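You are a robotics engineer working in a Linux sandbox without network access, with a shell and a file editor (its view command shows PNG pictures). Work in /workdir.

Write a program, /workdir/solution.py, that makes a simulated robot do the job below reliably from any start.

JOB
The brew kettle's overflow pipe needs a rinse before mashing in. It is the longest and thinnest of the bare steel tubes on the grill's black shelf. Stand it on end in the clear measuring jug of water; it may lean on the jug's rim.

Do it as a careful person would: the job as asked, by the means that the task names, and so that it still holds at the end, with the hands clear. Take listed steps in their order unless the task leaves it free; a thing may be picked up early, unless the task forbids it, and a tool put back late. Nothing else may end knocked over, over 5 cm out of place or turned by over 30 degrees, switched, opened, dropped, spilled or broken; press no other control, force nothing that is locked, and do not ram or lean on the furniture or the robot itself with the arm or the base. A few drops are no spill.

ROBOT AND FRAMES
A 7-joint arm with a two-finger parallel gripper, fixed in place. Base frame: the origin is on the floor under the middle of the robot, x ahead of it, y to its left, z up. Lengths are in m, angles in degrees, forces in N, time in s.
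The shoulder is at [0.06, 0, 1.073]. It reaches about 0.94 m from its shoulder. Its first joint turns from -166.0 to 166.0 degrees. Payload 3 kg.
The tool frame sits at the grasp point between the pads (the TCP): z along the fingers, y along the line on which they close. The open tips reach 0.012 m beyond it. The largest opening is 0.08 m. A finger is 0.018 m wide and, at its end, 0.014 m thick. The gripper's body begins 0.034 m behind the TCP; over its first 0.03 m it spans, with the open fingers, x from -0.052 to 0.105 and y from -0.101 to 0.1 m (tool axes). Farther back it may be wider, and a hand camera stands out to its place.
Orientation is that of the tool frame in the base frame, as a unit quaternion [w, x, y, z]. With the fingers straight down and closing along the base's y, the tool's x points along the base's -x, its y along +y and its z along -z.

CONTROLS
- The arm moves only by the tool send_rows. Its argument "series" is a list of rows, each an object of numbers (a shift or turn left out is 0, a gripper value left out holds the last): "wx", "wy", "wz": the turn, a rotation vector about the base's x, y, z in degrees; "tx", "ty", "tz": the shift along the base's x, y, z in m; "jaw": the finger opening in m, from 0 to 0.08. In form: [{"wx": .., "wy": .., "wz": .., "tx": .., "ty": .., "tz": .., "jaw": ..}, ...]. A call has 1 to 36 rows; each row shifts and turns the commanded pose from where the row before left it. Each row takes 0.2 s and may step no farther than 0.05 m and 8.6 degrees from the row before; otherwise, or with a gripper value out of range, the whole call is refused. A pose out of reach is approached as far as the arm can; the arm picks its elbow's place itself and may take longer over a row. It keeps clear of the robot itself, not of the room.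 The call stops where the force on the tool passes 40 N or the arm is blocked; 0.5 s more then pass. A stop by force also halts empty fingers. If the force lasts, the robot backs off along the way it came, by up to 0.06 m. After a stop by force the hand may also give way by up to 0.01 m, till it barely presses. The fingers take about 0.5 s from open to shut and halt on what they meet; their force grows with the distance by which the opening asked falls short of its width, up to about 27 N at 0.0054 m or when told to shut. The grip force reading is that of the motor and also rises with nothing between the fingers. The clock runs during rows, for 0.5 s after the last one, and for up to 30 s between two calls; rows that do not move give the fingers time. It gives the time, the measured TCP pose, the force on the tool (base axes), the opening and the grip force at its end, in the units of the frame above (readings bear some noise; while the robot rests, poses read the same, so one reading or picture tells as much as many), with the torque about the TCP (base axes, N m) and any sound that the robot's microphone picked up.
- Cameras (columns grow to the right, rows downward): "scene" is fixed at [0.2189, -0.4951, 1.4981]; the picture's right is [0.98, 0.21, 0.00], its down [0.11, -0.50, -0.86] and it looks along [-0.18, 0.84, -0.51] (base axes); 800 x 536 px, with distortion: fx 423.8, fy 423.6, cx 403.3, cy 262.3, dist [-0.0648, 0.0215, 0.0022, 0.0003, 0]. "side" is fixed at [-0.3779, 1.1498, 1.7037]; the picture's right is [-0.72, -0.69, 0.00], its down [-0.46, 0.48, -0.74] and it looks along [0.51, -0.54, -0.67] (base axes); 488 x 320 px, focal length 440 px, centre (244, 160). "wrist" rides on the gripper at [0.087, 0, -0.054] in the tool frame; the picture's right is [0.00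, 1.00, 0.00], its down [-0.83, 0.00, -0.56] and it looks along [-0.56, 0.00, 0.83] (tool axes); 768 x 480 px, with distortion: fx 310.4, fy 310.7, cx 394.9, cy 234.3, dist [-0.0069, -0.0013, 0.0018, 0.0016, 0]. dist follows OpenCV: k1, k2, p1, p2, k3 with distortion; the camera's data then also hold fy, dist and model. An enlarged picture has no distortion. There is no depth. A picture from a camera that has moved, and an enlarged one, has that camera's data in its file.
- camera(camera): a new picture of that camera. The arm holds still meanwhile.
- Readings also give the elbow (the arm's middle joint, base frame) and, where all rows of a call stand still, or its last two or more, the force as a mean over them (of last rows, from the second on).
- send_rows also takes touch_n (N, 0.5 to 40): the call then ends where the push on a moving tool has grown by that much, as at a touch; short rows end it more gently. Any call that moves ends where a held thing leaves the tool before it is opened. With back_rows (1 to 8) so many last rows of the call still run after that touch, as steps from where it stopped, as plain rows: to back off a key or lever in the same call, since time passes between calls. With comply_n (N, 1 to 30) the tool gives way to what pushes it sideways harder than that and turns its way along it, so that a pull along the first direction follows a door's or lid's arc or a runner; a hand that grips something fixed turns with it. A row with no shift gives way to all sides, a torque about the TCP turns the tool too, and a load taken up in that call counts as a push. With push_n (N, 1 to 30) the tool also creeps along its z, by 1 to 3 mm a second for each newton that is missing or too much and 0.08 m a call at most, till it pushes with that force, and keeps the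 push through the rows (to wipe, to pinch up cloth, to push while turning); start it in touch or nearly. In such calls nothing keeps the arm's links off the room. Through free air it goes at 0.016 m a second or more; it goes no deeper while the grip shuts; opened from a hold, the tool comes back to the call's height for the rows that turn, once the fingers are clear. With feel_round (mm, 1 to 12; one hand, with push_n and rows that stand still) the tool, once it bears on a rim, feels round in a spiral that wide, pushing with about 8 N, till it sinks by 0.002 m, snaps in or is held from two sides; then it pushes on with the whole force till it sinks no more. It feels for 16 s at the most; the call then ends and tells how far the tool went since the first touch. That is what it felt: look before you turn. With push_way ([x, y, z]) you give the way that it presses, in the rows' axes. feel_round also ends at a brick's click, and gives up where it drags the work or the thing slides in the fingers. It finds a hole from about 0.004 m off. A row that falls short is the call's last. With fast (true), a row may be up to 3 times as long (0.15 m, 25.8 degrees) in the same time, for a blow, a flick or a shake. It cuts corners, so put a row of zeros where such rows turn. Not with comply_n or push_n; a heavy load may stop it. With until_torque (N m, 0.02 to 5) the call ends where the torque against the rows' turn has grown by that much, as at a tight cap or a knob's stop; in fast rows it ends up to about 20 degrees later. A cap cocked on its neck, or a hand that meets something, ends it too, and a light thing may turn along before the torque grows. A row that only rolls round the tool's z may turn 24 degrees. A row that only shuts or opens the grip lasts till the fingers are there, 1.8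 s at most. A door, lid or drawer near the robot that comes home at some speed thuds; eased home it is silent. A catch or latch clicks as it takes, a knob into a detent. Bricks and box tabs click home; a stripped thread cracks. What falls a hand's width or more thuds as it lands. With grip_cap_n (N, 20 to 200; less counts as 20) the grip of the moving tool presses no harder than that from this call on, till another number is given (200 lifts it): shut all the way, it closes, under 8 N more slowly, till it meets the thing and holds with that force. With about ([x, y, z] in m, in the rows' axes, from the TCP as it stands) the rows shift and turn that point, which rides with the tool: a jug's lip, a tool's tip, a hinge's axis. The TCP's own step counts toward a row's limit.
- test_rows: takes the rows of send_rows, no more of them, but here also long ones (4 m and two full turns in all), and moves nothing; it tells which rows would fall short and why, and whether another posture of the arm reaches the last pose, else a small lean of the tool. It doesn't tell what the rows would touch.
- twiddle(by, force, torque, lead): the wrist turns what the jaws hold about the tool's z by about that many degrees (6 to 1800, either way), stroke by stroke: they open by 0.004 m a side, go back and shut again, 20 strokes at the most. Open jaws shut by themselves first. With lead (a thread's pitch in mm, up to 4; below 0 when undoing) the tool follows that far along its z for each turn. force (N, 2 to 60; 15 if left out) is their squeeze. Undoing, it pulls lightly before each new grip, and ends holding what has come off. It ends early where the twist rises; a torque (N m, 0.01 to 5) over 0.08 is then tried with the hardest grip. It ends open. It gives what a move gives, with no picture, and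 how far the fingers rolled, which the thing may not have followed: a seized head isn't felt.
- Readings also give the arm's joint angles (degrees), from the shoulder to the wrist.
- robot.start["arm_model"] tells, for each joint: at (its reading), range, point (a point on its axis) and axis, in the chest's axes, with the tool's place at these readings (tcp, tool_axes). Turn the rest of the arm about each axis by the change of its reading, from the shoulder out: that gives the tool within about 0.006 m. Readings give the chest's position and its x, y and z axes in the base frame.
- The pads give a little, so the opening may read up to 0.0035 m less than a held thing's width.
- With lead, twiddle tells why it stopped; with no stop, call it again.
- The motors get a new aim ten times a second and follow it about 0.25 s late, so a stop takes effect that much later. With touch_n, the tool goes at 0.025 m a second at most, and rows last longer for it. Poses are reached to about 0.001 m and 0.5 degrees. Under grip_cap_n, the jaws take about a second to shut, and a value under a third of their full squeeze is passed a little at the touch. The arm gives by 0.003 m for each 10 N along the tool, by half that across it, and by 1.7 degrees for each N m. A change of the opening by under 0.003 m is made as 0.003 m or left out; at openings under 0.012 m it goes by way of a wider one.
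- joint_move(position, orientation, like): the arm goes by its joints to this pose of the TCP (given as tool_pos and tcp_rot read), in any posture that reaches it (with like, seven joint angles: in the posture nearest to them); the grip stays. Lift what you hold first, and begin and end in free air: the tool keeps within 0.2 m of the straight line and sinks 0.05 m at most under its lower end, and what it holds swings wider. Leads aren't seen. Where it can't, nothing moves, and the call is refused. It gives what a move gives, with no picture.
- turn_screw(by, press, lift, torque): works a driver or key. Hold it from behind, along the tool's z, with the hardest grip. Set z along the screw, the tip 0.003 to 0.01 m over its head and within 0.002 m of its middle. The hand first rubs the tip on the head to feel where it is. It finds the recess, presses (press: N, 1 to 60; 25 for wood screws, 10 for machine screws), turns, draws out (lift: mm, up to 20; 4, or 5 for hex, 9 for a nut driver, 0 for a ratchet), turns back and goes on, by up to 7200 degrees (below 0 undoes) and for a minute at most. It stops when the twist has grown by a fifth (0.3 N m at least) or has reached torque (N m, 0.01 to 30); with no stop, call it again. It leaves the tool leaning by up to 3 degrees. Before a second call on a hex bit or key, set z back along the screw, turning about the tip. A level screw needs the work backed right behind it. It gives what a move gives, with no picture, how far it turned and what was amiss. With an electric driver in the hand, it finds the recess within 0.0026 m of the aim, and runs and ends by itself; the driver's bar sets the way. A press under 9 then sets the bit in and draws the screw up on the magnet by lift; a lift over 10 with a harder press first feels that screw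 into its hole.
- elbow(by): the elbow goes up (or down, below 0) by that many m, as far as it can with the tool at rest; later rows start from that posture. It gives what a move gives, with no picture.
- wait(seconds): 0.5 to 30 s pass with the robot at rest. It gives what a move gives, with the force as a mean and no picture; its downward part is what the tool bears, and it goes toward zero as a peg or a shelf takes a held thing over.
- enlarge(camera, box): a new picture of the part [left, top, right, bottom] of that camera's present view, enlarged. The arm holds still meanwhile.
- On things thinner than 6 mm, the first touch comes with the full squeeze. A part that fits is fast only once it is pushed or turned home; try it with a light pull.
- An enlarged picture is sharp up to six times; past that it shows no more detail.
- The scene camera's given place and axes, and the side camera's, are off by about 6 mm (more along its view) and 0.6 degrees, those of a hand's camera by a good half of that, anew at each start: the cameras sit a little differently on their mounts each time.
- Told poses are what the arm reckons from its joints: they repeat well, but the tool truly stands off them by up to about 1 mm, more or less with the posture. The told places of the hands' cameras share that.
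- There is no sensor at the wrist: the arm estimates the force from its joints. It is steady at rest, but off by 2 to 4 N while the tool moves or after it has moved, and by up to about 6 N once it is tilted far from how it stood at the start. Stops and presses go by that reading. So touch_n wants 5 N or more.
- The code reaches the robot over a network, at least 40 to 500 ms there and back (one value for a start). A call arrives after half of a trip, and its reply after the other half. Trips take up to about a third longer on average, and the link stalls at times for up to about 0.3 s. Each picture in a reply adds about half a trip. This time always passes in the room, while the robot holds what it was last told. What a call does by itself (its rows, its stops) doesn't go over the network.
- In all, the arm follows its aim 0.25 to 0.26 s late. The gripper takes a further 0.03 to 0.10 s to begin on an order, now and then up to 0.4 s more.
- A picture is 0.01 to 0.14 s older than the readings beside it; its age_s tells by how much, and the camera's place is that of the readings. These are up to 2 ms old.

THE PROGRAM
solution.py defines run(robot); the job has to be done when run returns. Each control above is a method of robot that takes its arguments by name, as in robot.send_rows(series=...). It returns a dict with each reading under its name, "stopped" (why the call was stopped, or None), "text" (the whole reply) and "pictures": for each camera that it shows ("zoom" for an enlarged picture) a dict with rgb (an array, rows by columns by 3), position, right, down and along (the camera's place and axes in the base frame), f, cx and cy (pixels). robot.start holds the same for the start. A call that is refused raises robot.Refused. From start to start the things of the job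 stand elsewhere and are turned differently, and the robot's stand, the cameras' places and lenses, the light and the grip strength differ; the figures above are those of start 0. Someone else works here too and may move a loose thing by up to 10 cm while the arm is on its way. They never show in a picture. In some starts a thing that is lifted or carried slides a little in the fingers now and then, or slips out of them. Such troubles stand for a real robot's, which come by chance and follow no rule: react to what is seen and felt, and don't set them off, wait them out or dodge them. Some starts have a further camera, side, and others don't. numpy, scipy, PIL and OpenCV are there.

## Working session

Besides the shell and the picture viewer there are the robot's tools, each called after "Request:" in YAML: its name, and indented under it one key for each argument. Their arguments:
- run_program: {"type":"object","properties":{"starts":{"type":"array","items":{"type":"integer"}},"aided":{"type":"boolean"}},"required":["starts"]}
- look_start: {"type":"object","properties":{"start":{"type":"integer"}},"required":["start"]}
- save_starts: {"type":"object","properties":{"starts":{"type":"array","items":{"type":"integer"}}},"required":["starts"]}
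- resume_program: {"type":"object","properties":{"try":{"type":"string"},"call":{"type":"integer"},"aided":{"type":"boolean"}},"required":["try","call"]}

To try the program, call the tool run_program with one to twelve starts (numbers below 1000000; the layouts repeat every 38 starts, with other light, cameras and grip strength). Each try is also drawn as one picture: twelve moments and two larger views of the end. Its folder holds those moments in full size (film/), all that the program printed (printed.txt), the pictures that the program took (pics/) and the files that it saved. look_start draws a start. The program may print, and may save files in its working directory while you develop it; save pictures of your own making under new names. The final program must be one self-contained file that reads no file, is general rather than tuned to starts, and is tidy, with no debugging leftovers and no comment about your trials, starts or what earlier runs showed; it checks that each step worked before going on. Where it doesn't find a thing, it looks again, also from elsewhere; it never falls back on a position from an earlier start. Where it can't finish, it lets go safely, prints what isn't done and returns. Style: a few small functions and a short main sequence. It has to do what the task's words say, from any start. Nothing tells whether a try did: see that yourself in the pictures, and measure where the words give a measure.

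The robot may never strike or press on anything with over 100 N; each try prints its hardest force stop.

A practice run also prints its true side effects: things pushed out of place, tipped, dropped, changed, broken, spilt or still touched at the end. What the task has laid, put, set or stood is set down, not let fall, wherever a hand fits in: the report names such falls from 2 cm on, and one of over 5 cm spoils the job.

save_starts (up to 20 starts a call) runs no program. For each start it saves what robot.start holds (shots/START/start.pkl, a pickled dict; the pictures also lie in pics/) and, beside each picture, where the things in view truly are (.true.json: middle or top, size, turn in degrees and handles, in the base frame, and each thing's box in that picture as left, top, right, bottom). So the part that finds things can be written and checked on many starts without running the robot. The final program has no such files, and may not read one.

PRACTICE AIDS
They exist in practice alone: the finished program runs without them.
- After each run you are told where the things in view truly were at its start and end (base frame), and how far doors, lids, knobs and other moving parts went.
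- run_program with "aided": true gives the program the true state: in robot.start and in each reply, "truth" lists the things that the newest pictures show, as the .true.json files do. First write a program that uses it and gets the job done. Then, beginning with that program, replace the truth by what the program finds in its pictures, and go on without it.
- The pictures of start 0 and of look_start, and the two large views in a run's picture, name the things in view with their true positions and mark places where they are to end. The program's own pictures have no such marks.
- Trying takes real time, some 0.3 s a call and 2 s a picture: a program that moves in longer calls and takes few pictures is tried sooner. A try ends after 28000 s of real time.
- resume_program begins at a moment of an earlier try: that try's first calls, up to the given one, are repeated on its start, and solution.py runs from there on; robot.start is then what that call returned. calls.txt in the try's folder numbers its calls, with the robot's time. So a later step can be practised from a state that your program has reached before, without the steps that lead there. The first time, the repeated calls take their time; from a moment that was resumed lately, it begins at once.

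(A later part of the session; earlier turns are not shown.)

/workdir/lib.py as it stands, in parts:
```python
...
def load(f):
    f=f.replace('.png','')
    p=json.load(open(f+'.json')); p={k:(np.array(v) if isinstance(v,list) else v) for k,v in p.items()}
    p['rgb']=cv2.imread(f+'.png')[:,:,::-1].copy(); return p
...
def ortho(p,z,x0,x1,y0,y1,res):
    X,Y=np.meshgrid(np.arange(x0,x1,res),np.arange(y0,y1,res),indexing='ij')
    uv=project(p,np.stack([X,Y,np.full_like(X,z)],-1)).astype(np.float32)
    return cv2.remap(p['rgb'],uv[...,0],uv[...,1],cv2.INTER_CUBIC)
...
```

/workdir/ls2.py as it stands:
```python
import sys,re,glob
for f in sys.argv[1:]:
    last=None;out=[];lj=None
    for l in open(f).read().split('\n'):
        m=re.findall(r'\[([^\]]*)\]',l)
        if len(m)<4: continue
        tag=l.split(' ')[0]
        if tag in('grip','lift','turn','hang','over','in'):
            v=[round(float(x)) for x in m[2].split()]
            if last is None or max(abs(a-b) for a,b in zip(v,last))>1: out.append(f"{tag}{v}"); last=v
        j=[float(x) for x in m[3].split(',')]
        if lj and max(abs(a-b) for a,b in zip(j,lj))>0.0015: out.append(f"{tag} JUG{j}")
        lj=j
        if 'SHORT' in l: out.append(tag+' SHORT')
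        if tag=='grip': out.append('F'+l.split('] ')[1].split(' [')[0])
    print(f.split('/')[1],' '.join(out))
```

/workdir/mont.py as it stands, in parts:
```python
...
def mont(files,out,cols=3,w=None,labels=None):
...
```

Request:
run_program:
  starts: [23,31,37,39,40,41,42,43,45,47,48,55]
  aided: true

```text
start 23: the program ran to its end; ended at 78 s after 44 calls; force stops 0; side effects: none; picture: runs/015_start23/film.png
truly, at the start (base frame, m): overflow pipe middle [0.154, 0.638, 0.696], turned 74.0 degrees; measuring jug middle [0.245, 0.78, 0.762], turned 0.0 degrees
truly, at the end (base frame, m): overflow pipe middle [0.231, 0.761, 0.789], turned -119.0 degrees; measuring jug middle [0.245, 0.78, 0.762], turned 0.0 degrees; overflow inlet middle [0.133, 0.665, 0.703], turned -107.0 degrees; pipe collar middle [0.093, 0.712, 0.699], turned -112.0 degrees; pipe nut middle [0.082, 0.752, 0.694], turned -90.0 degrees; bagged spring middle [0.158, 0.548, 0.701], turned -173.0 degrees; mash plate middle [0.169, 0.494, 0.696], turned -90.0 degrees; paper wad middle [0.261, 0.902, 0.715], turned -70.0 degrees; spray bottle trigger middle [0.343, 0.381, 0.915], turned to -0.0 degrees (shut 0.0, open 20.0); brew sheet middle [0.139, 1.001, 0.69], its own corners [[-0.007, 1.099, 0.683], [0.008, 0.884, 0.684], [0.286, 0.903, 0.69], [0.27, 1.118, 0.69]], 100% lying open; tablet middle [0.106, 1.045, 0.695], turned -92.0 degrees
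truly, parts that move: spray bottle trigger turns from 0 (shut) to 20 (open) degrees: -0 at the start, -0 to -0 on the way, -0 at the end; tablet button slides from 0 (shut) to 1 (open) mm: -0 at the start, -0 to -0 on the way, -0 at the end; rear lid clip turns from 0 (shut) to 148 (open) degrees: -0 at the start, -0 to -0 on the way, -0 at the end

start 31: the program ran to its end; ended at 55 s after 37 calls; force stops 0; side effects: none; picture: runs/015_start31/film.png
truly, at the start (base frame, m): overflow pipe middle [0.154, 0.638, 0.696], turned 74.0 degrees; measuring jug middle [0.245, 0.78, 0.762], turned 0.0 degrees; grain bowl middle [-0.421, 0.551, 0.79], turned -75.0 degrees
truly, at the end (base frame, m): overflow pipe middle [0.231, 0.761, 0.789], turned -124.0 degrees; measuring jug middle [0.245, 0.78, 0.762], turned 0.0 degrees; overflow inlet middle [0.133, 0.665, 0.703], turned -107.0 degrees; pipe collar middle [0.094, 0.712, 0.699], turned -112.0 degrees; pipe nut middle [0.082, 0.752, 0.694], turned -90.0 degrees; bagged spring middle [0.158, 0.548, 0.701], turned -173.0 degrees; mash plate middle [0.169, 0.494, 0.696], turned -90.0 degrees; paper wad middle [0.261, 0.902, 0.715], turned -70.0 degrees; spray bottle trigger middle [0.343, 0.381, 0.915], turned to -0.0 degrees (shut 0.0, open 20.0); brew sheet middle [0.139, 1.001, 0.69], its own corners [[-0.007, 1.099, 0.683], [0.008, 0.884, 0.684], [0.286, 0.903, 0.69], [0.27, 1.118, 0.69]], 100% lying open; tablet middle [0.106, 1.045, 0.695], turned -92.0 degrees; tablet button middle [0.007, 1.049, 0.7], slid to -0.0 (shut 0.0, open 0.001)
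truly, parts that move: spray bottle trigger turns from 0 (shut) to 20 (open) degrees: -0 at the start, -0 to -0 on the way, -0 at the end; tablet button slides from 0 (shut) to 1 (open) mm: -0 at the start, -0 to -0 on the way, -0 at the end; rear lid clip turns from 0 (shut) to 148 (open) degrees: -0 at the start, -0 to -0 on the way, -0 at the end; right lid clip turns from 0 (shut) to 148 (open) degrees: -0 at the start, -0 to -0 on the way, -0 at the end

start 37: the program ran to its end; ended at 52 s after 37 calls; force stops 0; side effects: none; picture: runs/015_start37/film.png
truly, at the start (base frame, m): overflow pipe middle [0.154, 0.588, 0.696], turned 74.0 degrees; measuring jug middle [0.245, 0.73, 0.762], turned 0.0 degrees; grain bowl middle [-0.421, 0.501, 0.79], turned -75.0 degrees
truly, at the end (base frame, m): overflow pipe middle [0.228, 0.707, 0.792], turned -60.0 degrees; measuring jug middle [0.245, 0.73, 0.762], turned 0.0 degrees; overflow inlet middle [0.133, 0.615, 0.703], turned -108.0 degrees; pipe collar middle [0.094, 0.662, 0.699], turned -112.0 degrees; bagged spring middle [0.158, 0.498, 0.701], turned -173.0 degrees; mash plate middle [0.169, 0.444, 0.696], turned -90.0 degrees; paper wad middle [0.261, 0.852, 0.715], turned -70.0 degrees; spray bottle trigger middle [0.343, 0.331, 0.915], turned to -0.0 degrees (shut 0.0, open 20.0); brew sheet middle [0.139, 0.951, 0.69], its own corners [[-0.007, 1.049, 0.683], [0.008, 0.834, 0.684], [0.286, 0.853, 0.69], [0.27, 1.068, 0.69]], 100% lying open; tablet middle [0.106, 0.995, 0.695], turned -92.0 degrees
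truly, parts that move: spray bottle trigger turns from 0 (shut) to 20 (open) degrees: -0 at the start, -0 to -0 on the way, -0 at the end; tablet button slides from 0 (shut) to 1 (open) mm: -0 at the start, -0 to -0 on the way, -0 at the end; rear lid clip turns from 0 (shut) to 148 (open) degrees: -0 at the start, -0 to -0 on the way, -0 at the end; right lid clip turns from 0 (shut) to 148 (open) degrees: -0 at the start, -0 to -0 on the way, -0 at the end

start 39: the program ran to its end; ended at 59 s after 37 calls; force stops 0; side effects: none; picture: runs/015_start39/film.png
truly, at the start (base frame, m): overflow pipe middle [0.104, 0.638, 0.696], turned 74.0 degrees; measuring jug middle [0.233, 0.788, 0.762], turned 0.0 degrees; spray bottle trigger middle [0.293, 0.381, 0.915], turned to -0.0 degrees (shut 0.0, open 20.0); bagged spring middle [0.108, 0.548, 0.701], turned -173.0 degrees; mash plate middle [0.119, 0.494, 0.696], turned -90.0 degrees; overflow inlet middle [0.083, 0.665, 0.703], turned -108.0 degrees
truly, at the end (base frame, m): overflow pipe middle [0.22, 0.769, 0.789], turned -121.0 degrees; measuring jug middle [0.233, 0.788, 0.762], turned 0.0 degrees; overflow inlet middle [0.083, 0.665, 0.703], turned -107.0 degrees; pipe collar middle [0.043, 0.712, 0.699], turned -112.0 degrees; pipe nut middle [0.032, 0.752, 0.694], turned -90.0 degrees; bagged spring middle [0.108, 0.548, 0.701], turned -173.0 degrees; paper wad middle [0.211, 0.902, 0.715], turned -70.0 degrees; mash plate middle [0.119, 0.494, 0.696], turned -90.0 degrees; spray bottle trigger middle [0.293, 0.381, 0.915], turned to -0.0 degrees (shut 0.0, open 20.0); brew sheet middle [0.089, 1.001, 0.69], its own corners [[-0.057, 1.099, 0.683], [-0.042,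 0.884, 0.684], [0.236, 0.903, 0.69], [0.22, 1.118, 0.69]], 100% lying open; tablet middle [0.056, 1.045, 0.695], turned -92.0 degrees
truly, parts that move: spray bottle trigger turns from 0 (shut) to 20 (open) degrees: -0 at the start, -0 to -0 on the way, -0 at the end; tablet button slides from 0 (shut) to 1 (open) mm: -0 at the start, -0 to -0 on the way, -0 at the end; rear lid clip turns from 0 (shut) to 148 (open) degrees: -0 at the start, -0 to -0 on the way, -0 at the end; right lid clip turns from 0 (shut) to 148 (open) degrees: -0 at the start, -0 to -0 on the way, -0 at the end

start 40: the program ran to its end; ended at 63 s after 37 calls; force stops 0; side effects: none; picture: runs/015_start40/film.png
truly, at the start (base frame, m): overflow pipe middle [0.154, 0.588, 0.696], turned 74.0 degrees; measuring jug middle [0.284, 0.736, 0.762], turned 3.0 degrees; spray bottle trigger middle [0.343, 0.331, 0.915], turned to -0.0 degrees (shut 0.0, open 20.0); spray bottle middle [0.338, 0.295, 0.825], turned -98.0 degrees
truly, at the end (base frame, m): overflow pipe middle [0.27, 0.712, 0.791], turned -121.0 degrees; measuring jug middle [0.284, 0.736, 0.762], turned 4.0 degrees; overflow inlet middle [0.133, 0.616, 0.703], turned -107.0 degrees; pipe collar middle [0.093, 0.662, 0.699], turned -112.0 degrees; bagged spring middle [0.158, 0.498, 0.701], turned -173.0 degrees; paper wad middle [0.261, 0.852, 0.715], turned -70.0 degrees; mash plate middle [0.169, 0.444, 0.696], turned -90.0 degrees; spray bottle trigger middle [0.343, 0.331, 0.915], turned to -0.0 degrees (shut 0.0, open 20.0); brew sheet middle [0.139, 0.951, 0.69], its own corners [[-0.007, 1.049, 0.683], [0.008, 0.834, 0.684], [0.286, 0.853, 0.69], [0.27, 1.068, 0.69]], 100%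 lying open; tablet middle [0.106, 0.995, 0.695], turned -92.0 degrees
truly, parts that move: spray bottle trigger turns from 0 (shut) to 20 (open) degrees: -0 at the start, -0 to -0 on the way, -0 at the end; tablet button slides from 0 (shut) to 1 (open) mm: -0 at the start, -0 to -0 on the way, -0 at the end; rear lid clip turns from 0 (shut) to 148 (open) degrees: -0 at the start, -0 to -0 on the way, -0 at the end

start 41: the program ran to its end; ended at 45 s after 37 calls; force stops 0; side effects: none; picture: runs/015_start41/film.png
truly, at the start (base frame, m): overflow pipe middle [0.154, 0.638, 0.696], turned 74.0 degrees; measuring jug middle [0.292, 0.785, 0.762], turned -4.0 degrees; spray bottle trigger middle [0.343, 0.381, 0.915], turned to -0.0 degrees (shut 0.0, open 20.0); spray bottle middle [0.338, 0.345, 0.825], turned -98.0 degrees; mash plate middle [0.169, 0.494, 0.696], turned -90.0 degrees; bagged spring middle [0.158, 0.548, 0.701], turned -173.0 degrees
truly, at the end (base frame, m): overflow pipe middle [0.276, 0.765, 0.79], turned -62.0 degrees; measuring jug middle [0.292, 0.785, 0.762], turned -4.0 degrees; overflow inlet middle [0.133, 0.665, 0.703], turned -108.0 degrees; pipe collar middle [0.094, 0.712, 0.699], turned -112.0 degrees; pipe nut middle [0.082, 0.752, 0.694], turned -90.0 degrees; bagged spring middle [0.158, 0.548, 0.701], turned -173.0 degrees; paper wad middle [0.261, 0.902, 0.715], turned -70.0 degrees; mash plate middle [0.169, 0.494, 0.696], turned -90.0 degrees; spray bottle trigger middle [0.343, 0.381, 0.915], turned to -0.0 degrees (shut 0.0, open 20.0); brew sheet middle [0.139, 1.001, 0.69], its own corners [[-0.007, 1.099, 0.683], [0.008, 0.884, 0.684], [0.286, 0.903, 0.69], [0.27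, 1.118, 0.69]], 100% lying open; tablet middle [0.106, 1.045, 0.695], turned -92.0 degrees
truly, parts that move: spray bottle trigger turns from 0 (shut) to 20 (open) degrees: -0 at the start, -0 to -0 on the way, -0 at the end; tablet button slides from 0 (shut) to 1 (open) mm: -0 at the start, -0 to -0 on the way, -0 at the end; rear lid clip turns from 0 (shut) to 148 (open) degrees: -0 at the start, -0 to -0 on the way, -0 at the end; right lid clip turns from 0 (shut) to 148 (open) degrees: -0 at the start, -0 to -0 on the way, -0 at the end

start 42: the program ran to its end; ended at 46 s after 37 calls; force stops 0; side effects: none; picture: runs/015_start42/film.png
truly, at the start (base frame, m): overflow pipe middle [0.154, 0.588, 0.696], turned 74.0 degrees; measuring jug middle [0.297, 0.735, 0.762], turned 175.0 degrees; spray bottle trigger middle [0.343, 0.331, 0.915], turned to -0.0 degrees (shut 0.0, open 20.0); spray bottle middle [0.338, 0.295, 0.825], turned -98.0 degrees
truly, at the end (base frame, m): overflow pipe middle [0.314, 0.711, 0.792], turned -119.0 degrees; measuring jug middle [0.297, 0.735, 0.762], turned 175.0 degrees; overflow inlet middle [0.133, 0.615, 0.703], turned -108.0 degrees; pipe collar middle [0.094, 0.662, 0.699], turned -112.0 degrees; pipe nut middle [0.082, 0.702, 0.694], turned -90.0 degrees; bagged spring middle [0.158, 0.498, 0.701], turned -173.0 degrees; paper wad middle [0.261, 0.852, 0.715], turned -70.0 degrees; mash plate middle [0.169, 0.444, 0.696], turned -90.0 degrees; spray bottle trigger middle [0.343, 0.331, 0.915], turned to -0.0 degrees (shut 0.0, open 20.0); brew sheet middle [0.139, 0.951, 0.69], its own corners [[-0.007, 1.049, 0.683], [0.008, 0.834, 0.684], [0.286, 0.853, 0.69],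 [0.27, 1.068, 0.69]], 100% lying open; spray bottle middle [0.338, 0.295, 0.825], turned -98.0 degrees; tablet middle [0.106, 0.995, 0.695], turned -92.0 degrees
truly, parts that move: spray bottle trigger turns from 0 (shut) to 20 (open) degrees: -0 at the start, -0 to -0 on the way, -0 at the end; tablet button slides from 0 (shut) to 1 (open) mm: -0 at the start, -0 to -0 on the way, -0 at the end; rear lid clip turns from 0 (shut) to 148 (open) degrees: -0 at the start, -0 to -0 on the way, -0 at the end; right lid clip turns from 0 (shut) to 148 (open) degrees: -0 at the start, -0 to -0 on the way, -0 at the end

start 43: the program ran to its end; ended at 49 s after 37 calls; force stops 0; side effects: none; picture: runs/015_start43/film.png
truly, at the start (base frame, m): overflow pipe middle [0.104, 0.638, 0.696], turned 74.0 degrees; measuring jug middle [0.212, 0.791, 0.762], turned -176.0 degrees; spray bottle trigger middle [0.293, 0.381, 0.915], turned to -0.0 degrees (shut 0.0, open 20.0); spray bottle middle [0.288, 0.345, 0.825], turned -98.0 degrees
truly, at the end (base frame, m): overflow pipe middle [0.229, 0.773, 0.789], turned -121.0 degrees; measuring jug middle [0.212, 0.791, 0.762], turned -176.0 degrees; overflow inlet middle [0.083, 0.665, 0.703], turned -108.0 degrees; pipe collar middle [0.044, 0.712, 0.699], turned -112.0 degrees; pipe nut middle [0.032, 0.752, 0.694], turned -90.0 degrees; bagged spring middle [0.108, 0.548, 0.701], turned -173.0 degrees; paper wad middle [0.211, 0.902, 0.715], turned -70.0 degrees; mash plate middle [0.119, 0.494, 0.696], turned -90.0 degrees; spray bottle trigger middle [0.293, 0.381, 0.915], turned to -0.0 degrees (shut 0.0, open 20.0); brew sheet middle [0.089, 1.001, 0.69], its own corners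 [[-0.057, 1.099, 0.683], [-0.042, 0.884, 0.684], [0.236, 0.903, 0.69], [0.22, 1.118, 0.69]], 100% lying open; tablet middle [0.056, 1.045, 0.695], turned -92.0 degrees
truly, parts that move: spray bottle trigger turns from 0 (shut) to 20 (open) degrees: -0 at the start, -0 to -0 on the way, -0 at the end; tablet button slides from 0 (shut) to 1 (open) mm: -0 at the start, -0 to -0 on the way, -0 at the end; rear lid clip turns from 0 (shut) to 148 (open) degrees: -0 at the start, -0 to -0 on the way, -0 at the end

start 45: the program ran to its end; ended at 49 s after 37 calls; force stops 0; side effects: none; picture: runs/015_start45/film.png
truly, at the start (base frame, m): overflow pipe middle [0.154, 0.588, 0.696], turned 74.0 degrees; measuring jug middle [0.281, 0.721, 0.762], turned 1.0 degrees
truly, at the end (base frame, m): overflow pipe middle [0.267, 0.702, 0.789], turned -93.0 degrees; measuring jug middle [0.281, 0.721, 0.762], turned 1.0 degrees; overflow inlet middle [0.133, 0.615, 0.703], turned -107.0 degrees; pipe collar middle [0.094, 0.662, 0.699], turned -112.0 degrees; pipe nut middle [0.082, 0.702, 0.694], turned -90.0 degrees; bagged spring middle [0.158, 0.498, 0.701], turned -173.0 degrees; mash plate middle [0.169, 0.444, 0.696], turned -90.0 degrees; paper wad middle [0.261, 0.852, 0.715], turned -70.0 degrees; spray bottle trigger middle [0.343, 0.331, 0.915], turned to -0.0 degrees (shut 0.0, open 20.0); brew sheet middle [0.139, 0.951, 0.69], its own corners [[-0.007, 1.049, 0.683], [0.008, 0.834, 0.684], [0.286, 0.853, 0.69], [0.27, 1.068, 0.69]], 100% lying open; spray bottle middle [0.338, 0.295, 0.825], turned -98.0 degrees; tablet middle [0.106, 0.995, 0.695], turned -92.0 degrees
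truly, parts that move: spray bottle trigger turns from 0 (shut) to 20 (open) degrees: -0 at the start, -0 to -0 on the way, -0 at the end; tablet button slides from 0 (shut) to 1 (open) mm: -0 at the start, -0 to -0 on the way, -0 at the end; rear lid clip turns from 0 (shut) to 148 (open) degrees: -0 at the start, -0 to -0 on the way, -0 at the end; right lid clip turns from 0 (shut) to 148 (open) degrees: -0 at the start, -0 to -0 on the way, -0 at the end

start 47: the program ran to its end; ended at 46 s after 37 calls; force stops 0; side effects: none; picture: runs/015_start47/film.png
truly, at the start (base frame, m): overflow pipe middle [0.154, 0.588, 0.696], turned 74.0 degrees; measuring jug middle [0.293, 0.714, 0.762], turned -176.0 degrees; spray bottle trigger middle [0.343, 0.331, 0.915], turned to -0.0 degrees (shut 0.0, open 20.0)
truly, at the end (base frame, m): overflow pipe middle [0.307, 0.69, 0.793], turned -98.0 degrees; measuring jug middle [0.293, 0.714, 0.762], turned -176.0 degrees; overflow inlet middle [0.133, 0.615, 0.703], turned -107.0 degrees; pipe collar middle [0.093, 0.662, 0.699], turned -112.0 degrees; pipe nut middle [0.082, 0.702, 0.694], turned -90.0 degrees; bagged spring middle [0.158, 0.498, 0.701], turned -173.0 degrees; mash plate middle [0.169, 0.444, 0.696], turned -90.0 degrees; paper wad middle [0.261, 0.852, 0.715], turned -70.0 degrees; spray bottle trigger middle [0.343, 0.331, 0.915], turned to -0.0 degrees (shut 0.0, open 20.0); brew sheet middle [0.139, 0.951, 0.69], its own corners [[-0.007, 1.049, 0.683], [0.008, 0.834, 0.684], [0.286, 0.853, 0.69], [0.27, 1.068, 0.69]], 100% lying open; spray bottle middle [0.338, 0.295, 0.825], turned -98.0 degrees
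truly, parts that move: spray bottle trigger turns from 0 (shut) to 20 (open) degrees: -0 at the start, -0 to -0 on the way, -0 at the end; tablet button slides from 0 (shut) to 1 (open) mm: -0 at the start, -0 to -0 on the way, -0 at the end; rear lid clip turns from 0 (shut) to 148 (open) degrees: -0 at the start, -0 to -0 on the way, -0 at the end

start 48: the program ran to its end; ended at 57 s after 37 calls; force stops 0; side effects: none; picture: runs/015_start48/film.png
truly, at the start (base frame, m): overflow pipe middle [0.104, 0.588, 0.696], turned 74.0 degrees; measuring jug middle [0.195, 0.73, 0.762], turned 0.0 degrees; grain bowl middle [-0.471, 0.501, 0.79], turned -75.0 degrees
truly, at the end (base frame, m): overflow pipe middle [0.18, 0.704, 0.793], turned -90.0 degrees; measuring jug middle [0.195, 0.73, 0.762], turned 0.0 degrees; overflow inlet middle [0.083, 0.615, 0.703], turned -108.0 degrees; pipe collar middle [0.043, 0.662, 0.699], turned -112.0 degrees; bagged spring middle [0.108, 0.498, 0.701], turned -173.0 degrees; mash plate middle [0.119, 0.444, 0.696], turned -90.0 degrees; paper wad middle [0.211, 0.852, 0.715], turned -70.0 degrees; spray bottle trigger middle [0.293, 0.331, 0.915], turned to -0.0 degrees (shut 0.0, open 20.0); brew sheet middle [0.089, 0.951, 0.69], its own corners [[-0.057, 1.049, 0.683], [-0.042, 0.834, 0.684], [0.236, 0.853, 0.69], [0.22, 1.068, 0.69]], 100% lying open; tablet middle [0.056, 0.995, 0.695], turned -92.0 degrees; tablet button middle [-0.043, 0.999, 0.7], slid to -0.0 (shut 0.0, open 0.001)
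truly, parts that move: spray bottle trigger turns from 0 (shut) to 20 (open) degrees: -0 at the start, -0 to -0 on the way, -0 at the end; tablet button slides from 0 (shut) to 1 (open) mm: -0 at the start, -0 to -0 on the way, -0 at the end; rear lid clip turns from 0 (shut) to 148 (open) degrees: -0 at the start, -0 to -0 on the way, -0 at the end; right lid clip turns from 0 (shut) to 148 (open) degrees: -0 at the start, -0 to -0 on the way, -0 at the end

start 55: the program ran to its end; ended at 55 s after 37 calls; force stops 0; side effects: none; picture: runs/015_start55/film.png
truly, at the start (base frame, m): overflow pipe middle [0.154, 0.638, 0.696], turned 74.0 degrees; measuring jug middle [0.245, 0.78, 0.762], turned 0.0 degrees; grain bowl middle [-0.421, 0.551, 0.79], turned -75.0 degrees
truly, at the end (base frame, m): overflow pipe middle [0.234, 0.761, 0.789], turned -120.0 degrees; measuring jug middle [0.245, 0.78, 0.762], turned 0.0 degrees; overflow inlet middle [0.133, 0.665, 0.703], turned -108.0 degrees; pipe collar middle [0.093, 0.712, 0.699], turned -112.0 degrees; pipe nut middle [0.082, 0.752, 0.694], turned -90.0 degrees; bagged spring middle [0.158, 0.548, 0.701], turned -173.0 degrees; mash plate middle [0.169, 0.494, 0.696], turned -90.0 degrees; paper wad middle [0.261, 0.902, 0.715], turned -70.0 degrees; spray bottle trigger middle [0.343, 0.381, 0.915], turned to -0.0 degrees (shut 0.0, open 20.0); brew sheet middle [0.139, 1.001, 0.69], its own corners [[-0.007, 1.099, 0.683], [0.008, 0.884, 0.684], [0.286, 0.903, 0.69], [0.27, 1.118, 0.69]], 100% lying open; tablet middle [0.106, 1.045, 0.695], turned -92.0 degrees; tablet button middle [0.007, 1.049, 0.7], slid to -0.0 (shut 0.0, open 0.001)
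truly, parts that move: spray bottle trigger turns from 0 (shut) to 20 (open) degrees: -0 at the start, -0 to -0 on the way, -0 at the end; tablet button slides from 0 (shut) to 1 (open) mm: -0 at the start, -0 to -0 on the way, -0 at the end; rear lid clip turns from 0 (shut) to 148 (open) degrees: -0 at the start, -0 to -0 on the way, -0 at the end; right lid clip turns from 0 (shut) to 148 (open) degrees: -0 at the start, -0 to -0 on the way, -0 at the end
```

```bash
cd /workdir && python3 ls2.py runs/015_*/log.txt; cat > data.py <<'E'
import pickle,glob,numpy as np,cv2
from scipy.spatial.transform import Rotation as Rot
def level(deg): return np.array([np.cos(np.radians(deg)),np.sin(np.radians(deg)),0])
def items(tag,cam='wrist',pat='runs/*/data.pkl'):
    for f in sorted(glob.glob(pat)):
        for d in pickle.load(open(f,'rb')):
            if d['tag']==tag and d['cam']==cam:
                d['run']=f.split('/')[1]; d['pic']={k:(np.array(v) if isinstance(v,list) else v) for k,v in d['pic'].items()}
                yield d
def jug(d):
    J=d['T']['measuring jug']; return (np.array(J['centre'])-0.014*level(J['yaw']))[:2]
E
python3 - <<'E'
from data import *; from lib import *; from mont import mont
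D=list(items('survey'))
print(D[0]['pic'].keys(), D[0]['T']['overflow pipe'])
mont([ortho(d['pic'],0.696,-0.04,0.42,0.3,0.95,0.00125)[:,:,::-1] for d in D],'m.png',3,None,[d['run'] for d in D])
E
```

```text
015_start23 grip[-77, 0, 29] F0.0113 36.0 turn[-78, 1, 32] hang[-77, -1, 32] in[-79, 0, 32]
015_start31 grip[-78, 1, 29] F0.0115 42.9 lift[-77, 0, 31] hang[-76, 0, 33]
015_start37 grip[-78, 0, 29] F0.0116 21.3
015_start39 grip[-79, 0, 29] F0.0118 21.0 turn[-77, -1, 29]
015_start40 grip[-78, 0, 29] F0.0115 32.2 lift[-77, 0, 32] hang[-75, 0, 32] in[-77, 0, 32]
015_start41 grip[-77, 0, 29] F0.0117 25.2 hang[-77, 0, 32]
015_start42 grip[-77, 0, 30] F0.0116 31.1
015_start43 grip[-77, 0, 29] F0.0114 38.3
015_start45 grip[-77, 0, 29] F0.0112 40.2
015_start47 grip[-77, -1, 29] F0.0115 20.4 lift[-76, 0, 33]
015_start48 grip[-77, -1, 29] F0.0116 22.6 hang[-78, 1, 29]
015_start55 grip[-77, 0, 30] F0.0116 21.6 turn[-79, 1, 30]
dict_keys(['position', 'right', 'down', 'along', 'f', 'cx', 'cy', 'fy', 'dist', 'model', 'age_s', 'rgb']) {'name': 'overflow pipe', 'centre': [0.154, 0.638, 0.696], 'size': [0.014, 0.012, 0.22], 'yaw': 74.0, 'tilt': 90, 'foot_top_z': [0.69, 0.702]}
```

View /workdir/m.png

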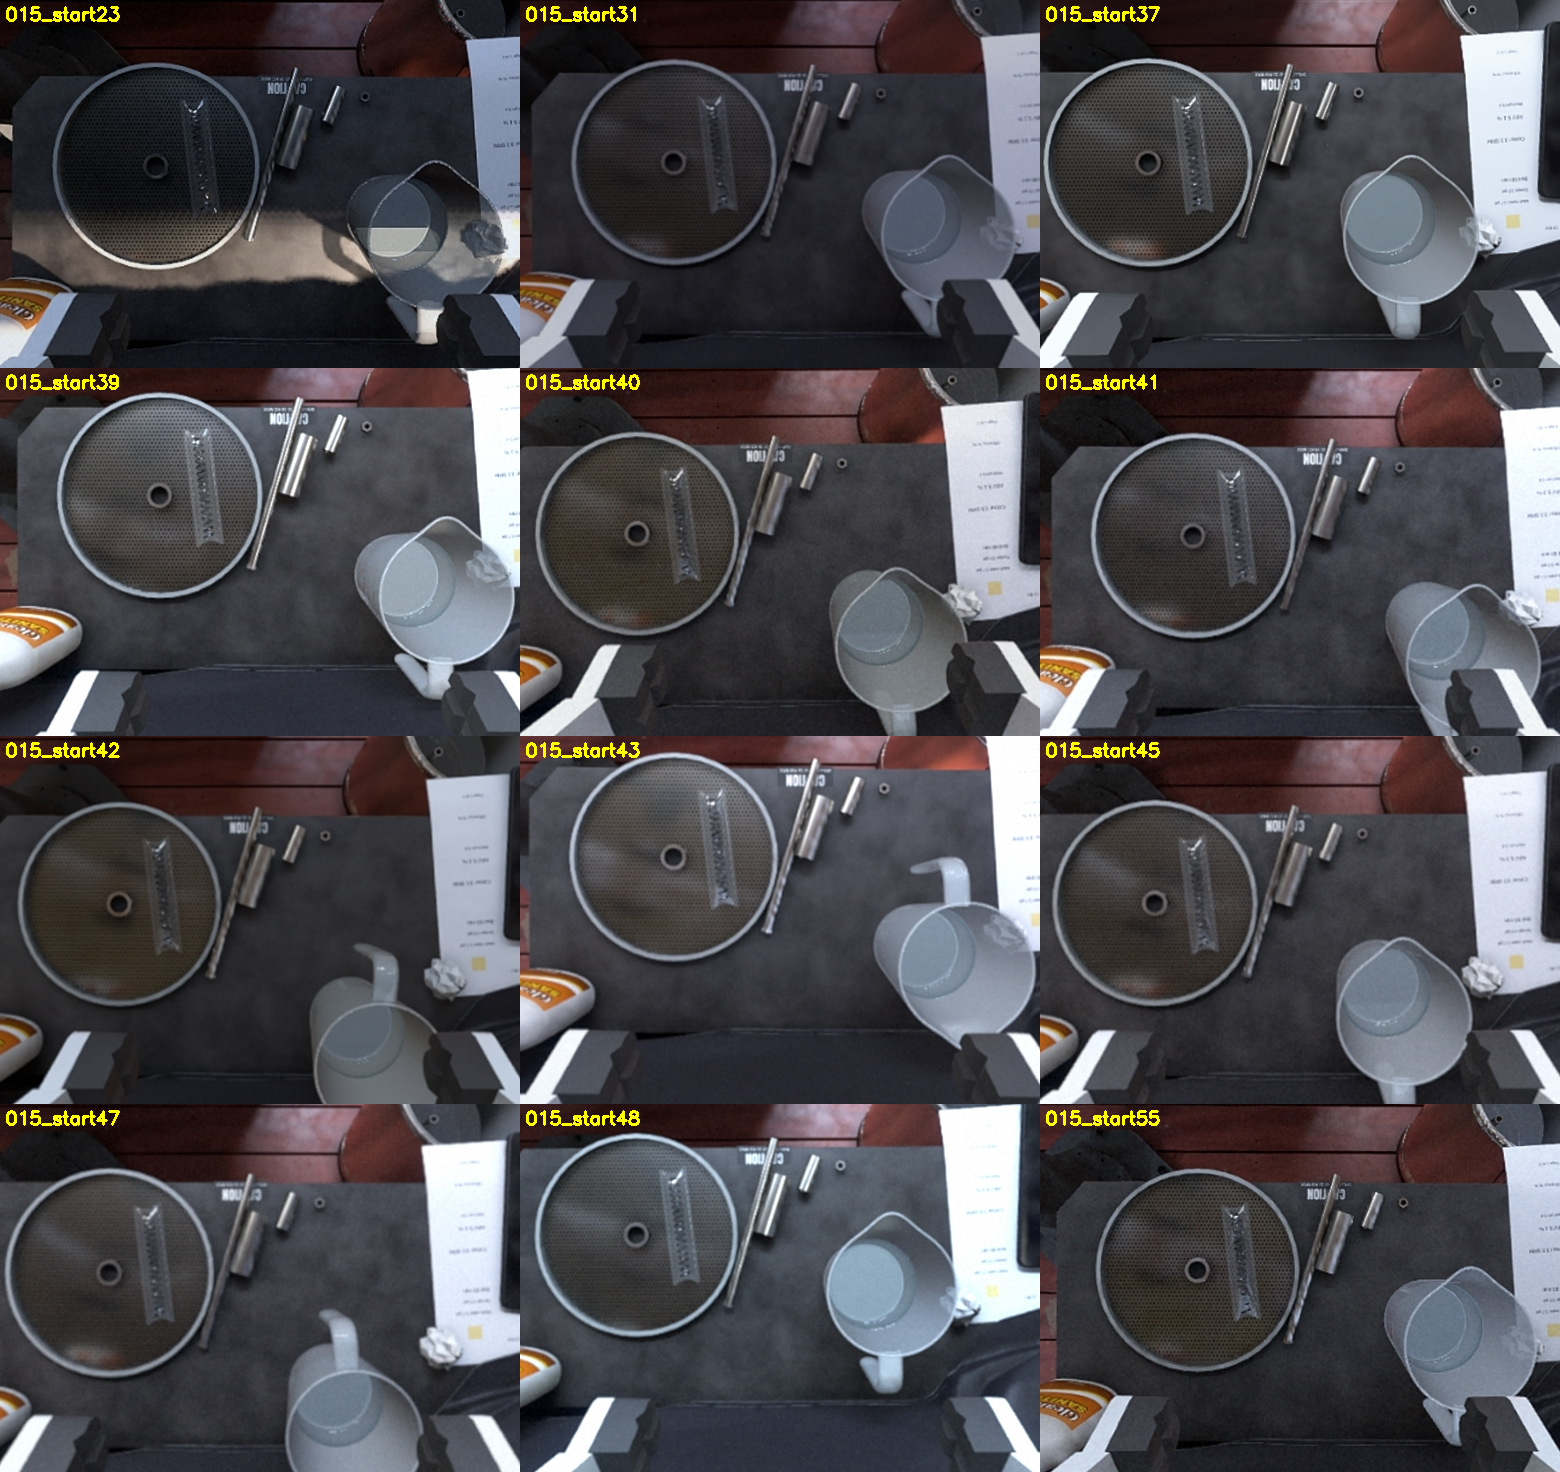

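```bash
cd /workdir && python3 - <<'E'
from data import *; from lib import *; from mont import mont
D=list(items('close'))
ims=[]
for d in D:
    c=d['T']['overflow pipe']['centre']
    ims.append(ortho(d['pic'],0.696,c[0]-0.14,c[0]+0.14,c[1]-0.065,c[1]+0.065,0.0005)[:,:,::-1])
mont(ims,'m.png',6,None,[d['run'] for d in D])
D=list(items('hang'))
mont([d['pic']['rgb'][160:,130:640,::-1] for d in D],'m2.png',3,None,[d['run'] for d in D])
E
```

```text
(no output)
```

View /workdir/m.png

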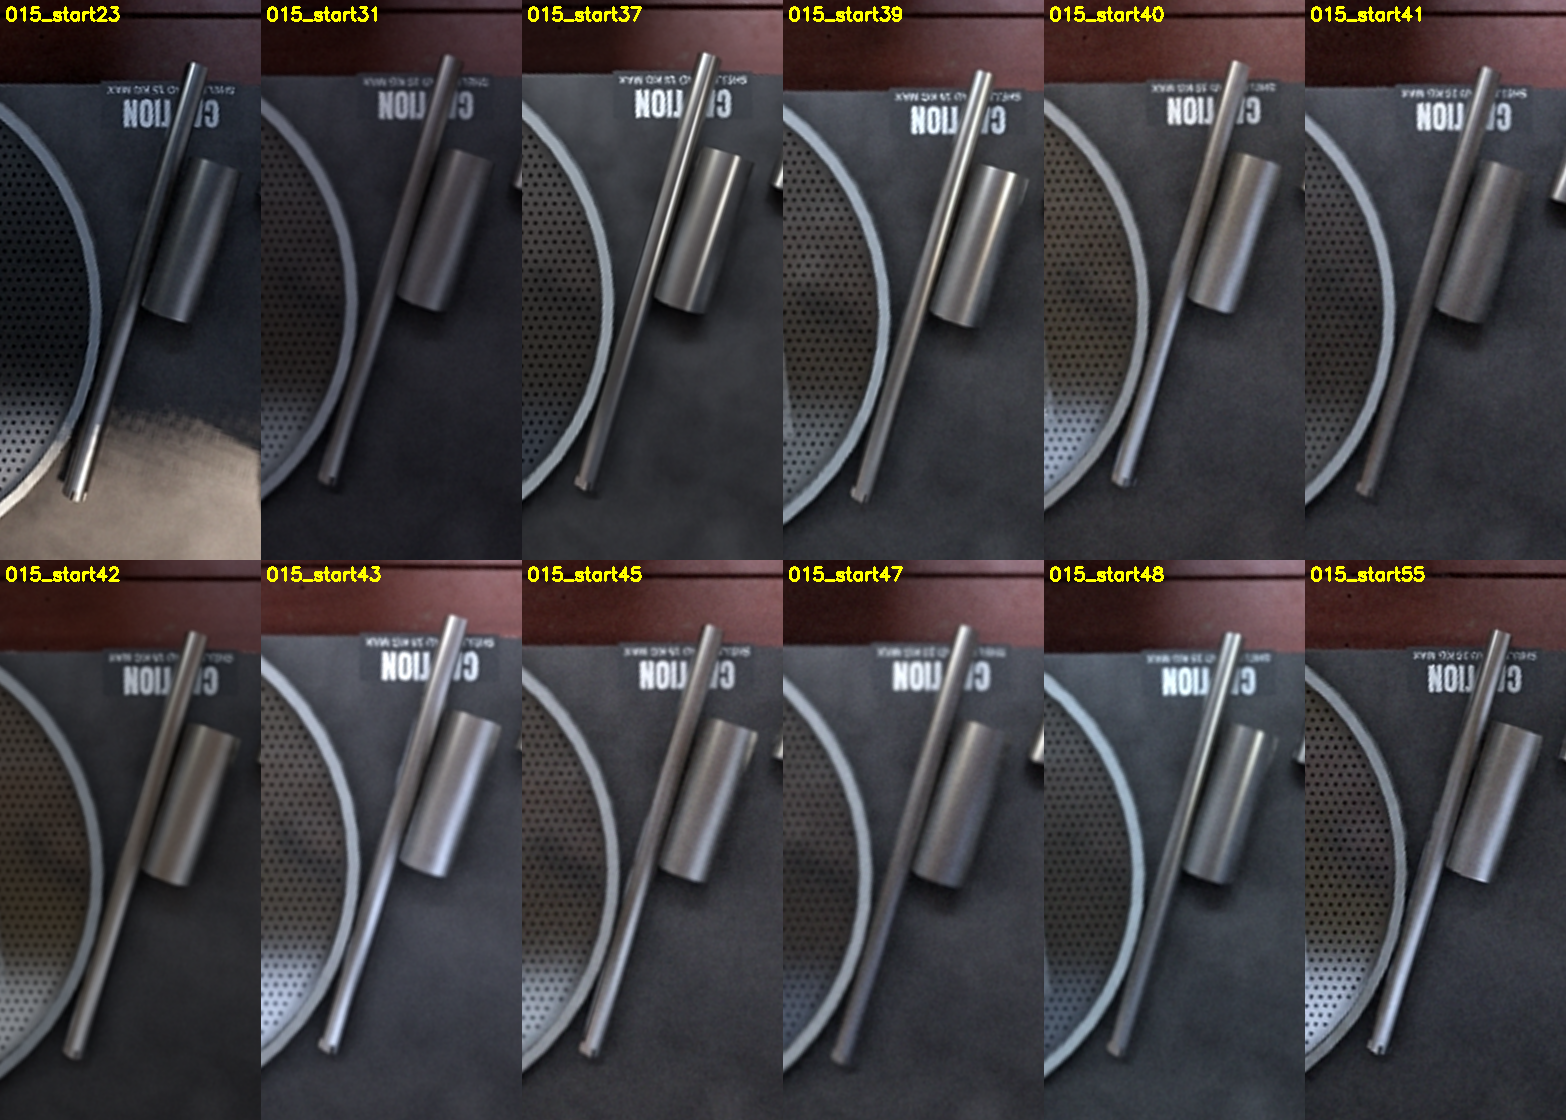

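View /workdir/m2.png

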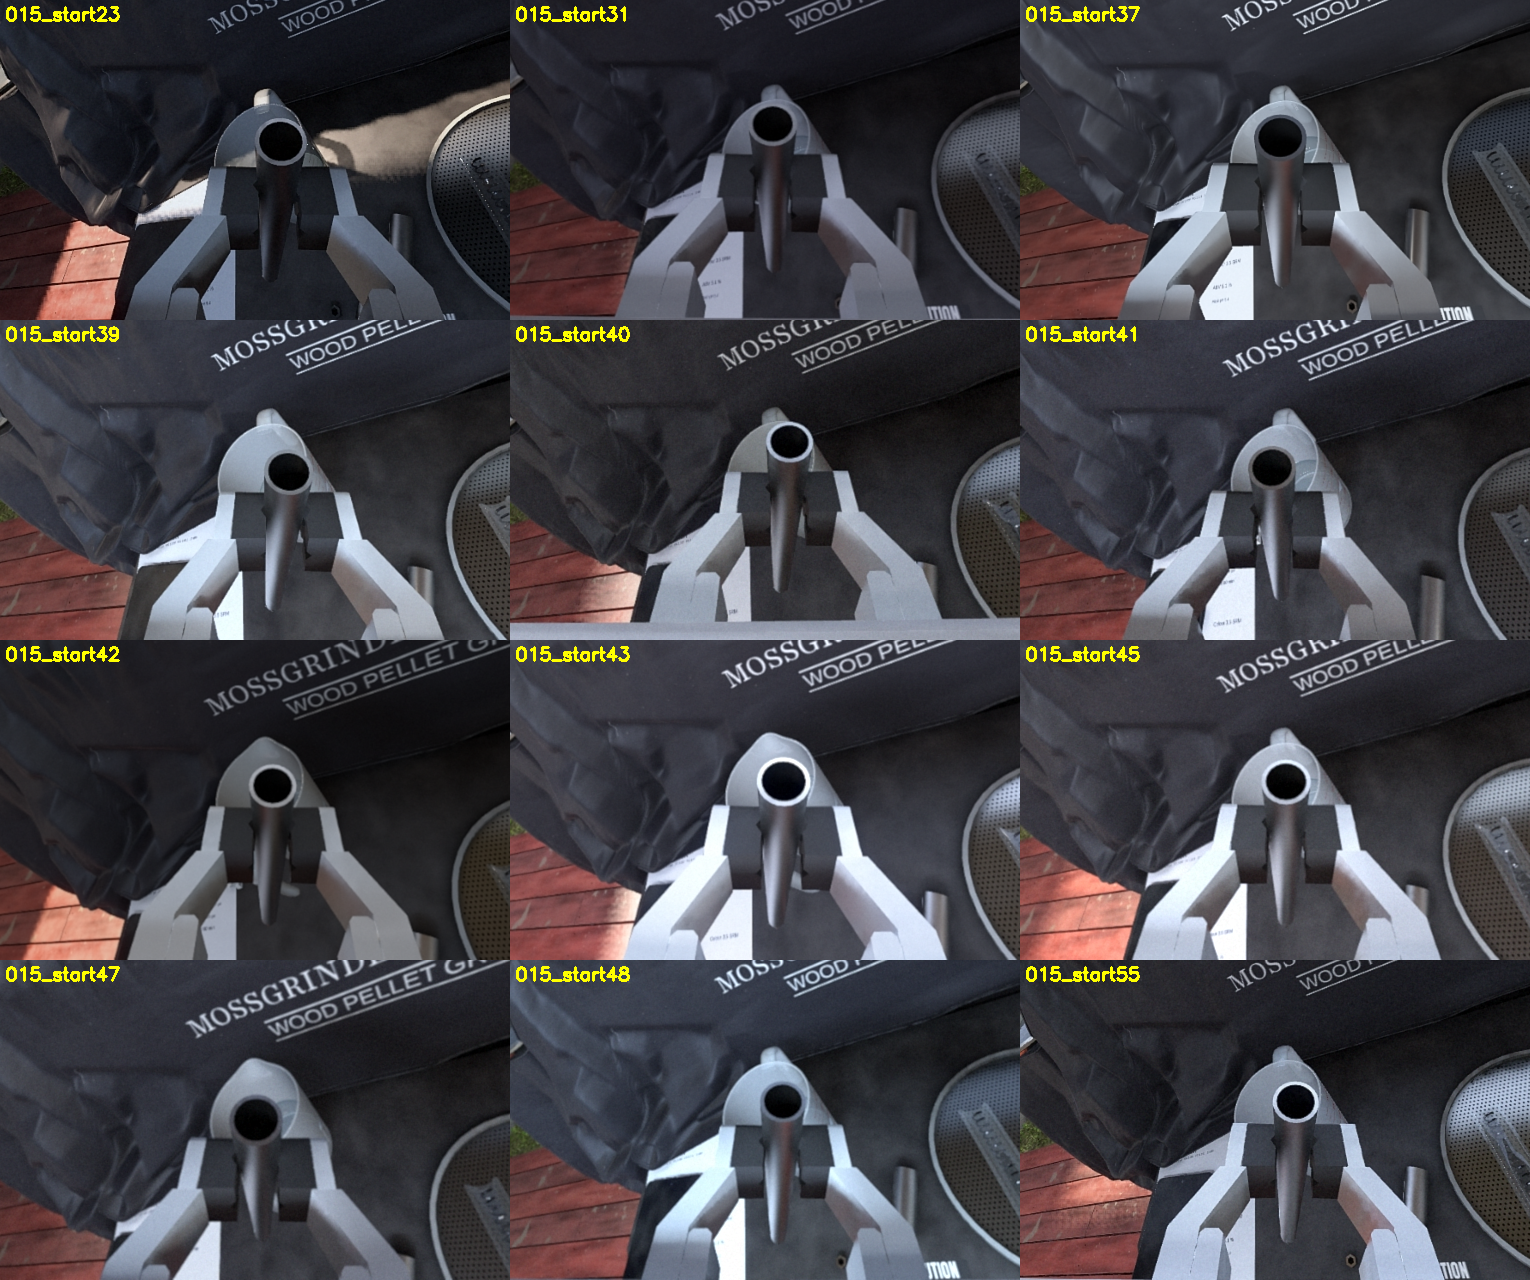

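```bash
cd /workdir && python3 - <<'E'
import pickle,json,glob,numpy as np,os
from lib import *; from mont import mont
rows=[]
for s in sorted(map(int,os.listdir('shots'))):
    T={}
    for f in glob.glob(f'shots/{s}/pics/*.true.json'):
        d=json.load(open(f)); d=d if isinstance(d,list) else d.get('things',d)
        for t in d: T[t['name']]=t
    if 'overflow pipe' not in T: continue
    c=T['overflow pipe']['centre']
    p=load(f'shots/{s}/pics/000_side.png')
    o=ortho(p,0.696,c[0]-0.13,c[0]+0.2,c[1]-0.12,c[1]+0.22,0.003)
    rows.append((s,o))
mont([o[:,:,::-1] for s,o in rows],'m.png',13,None,[s for s,o in rows])
E
```

```text
(no output)
```

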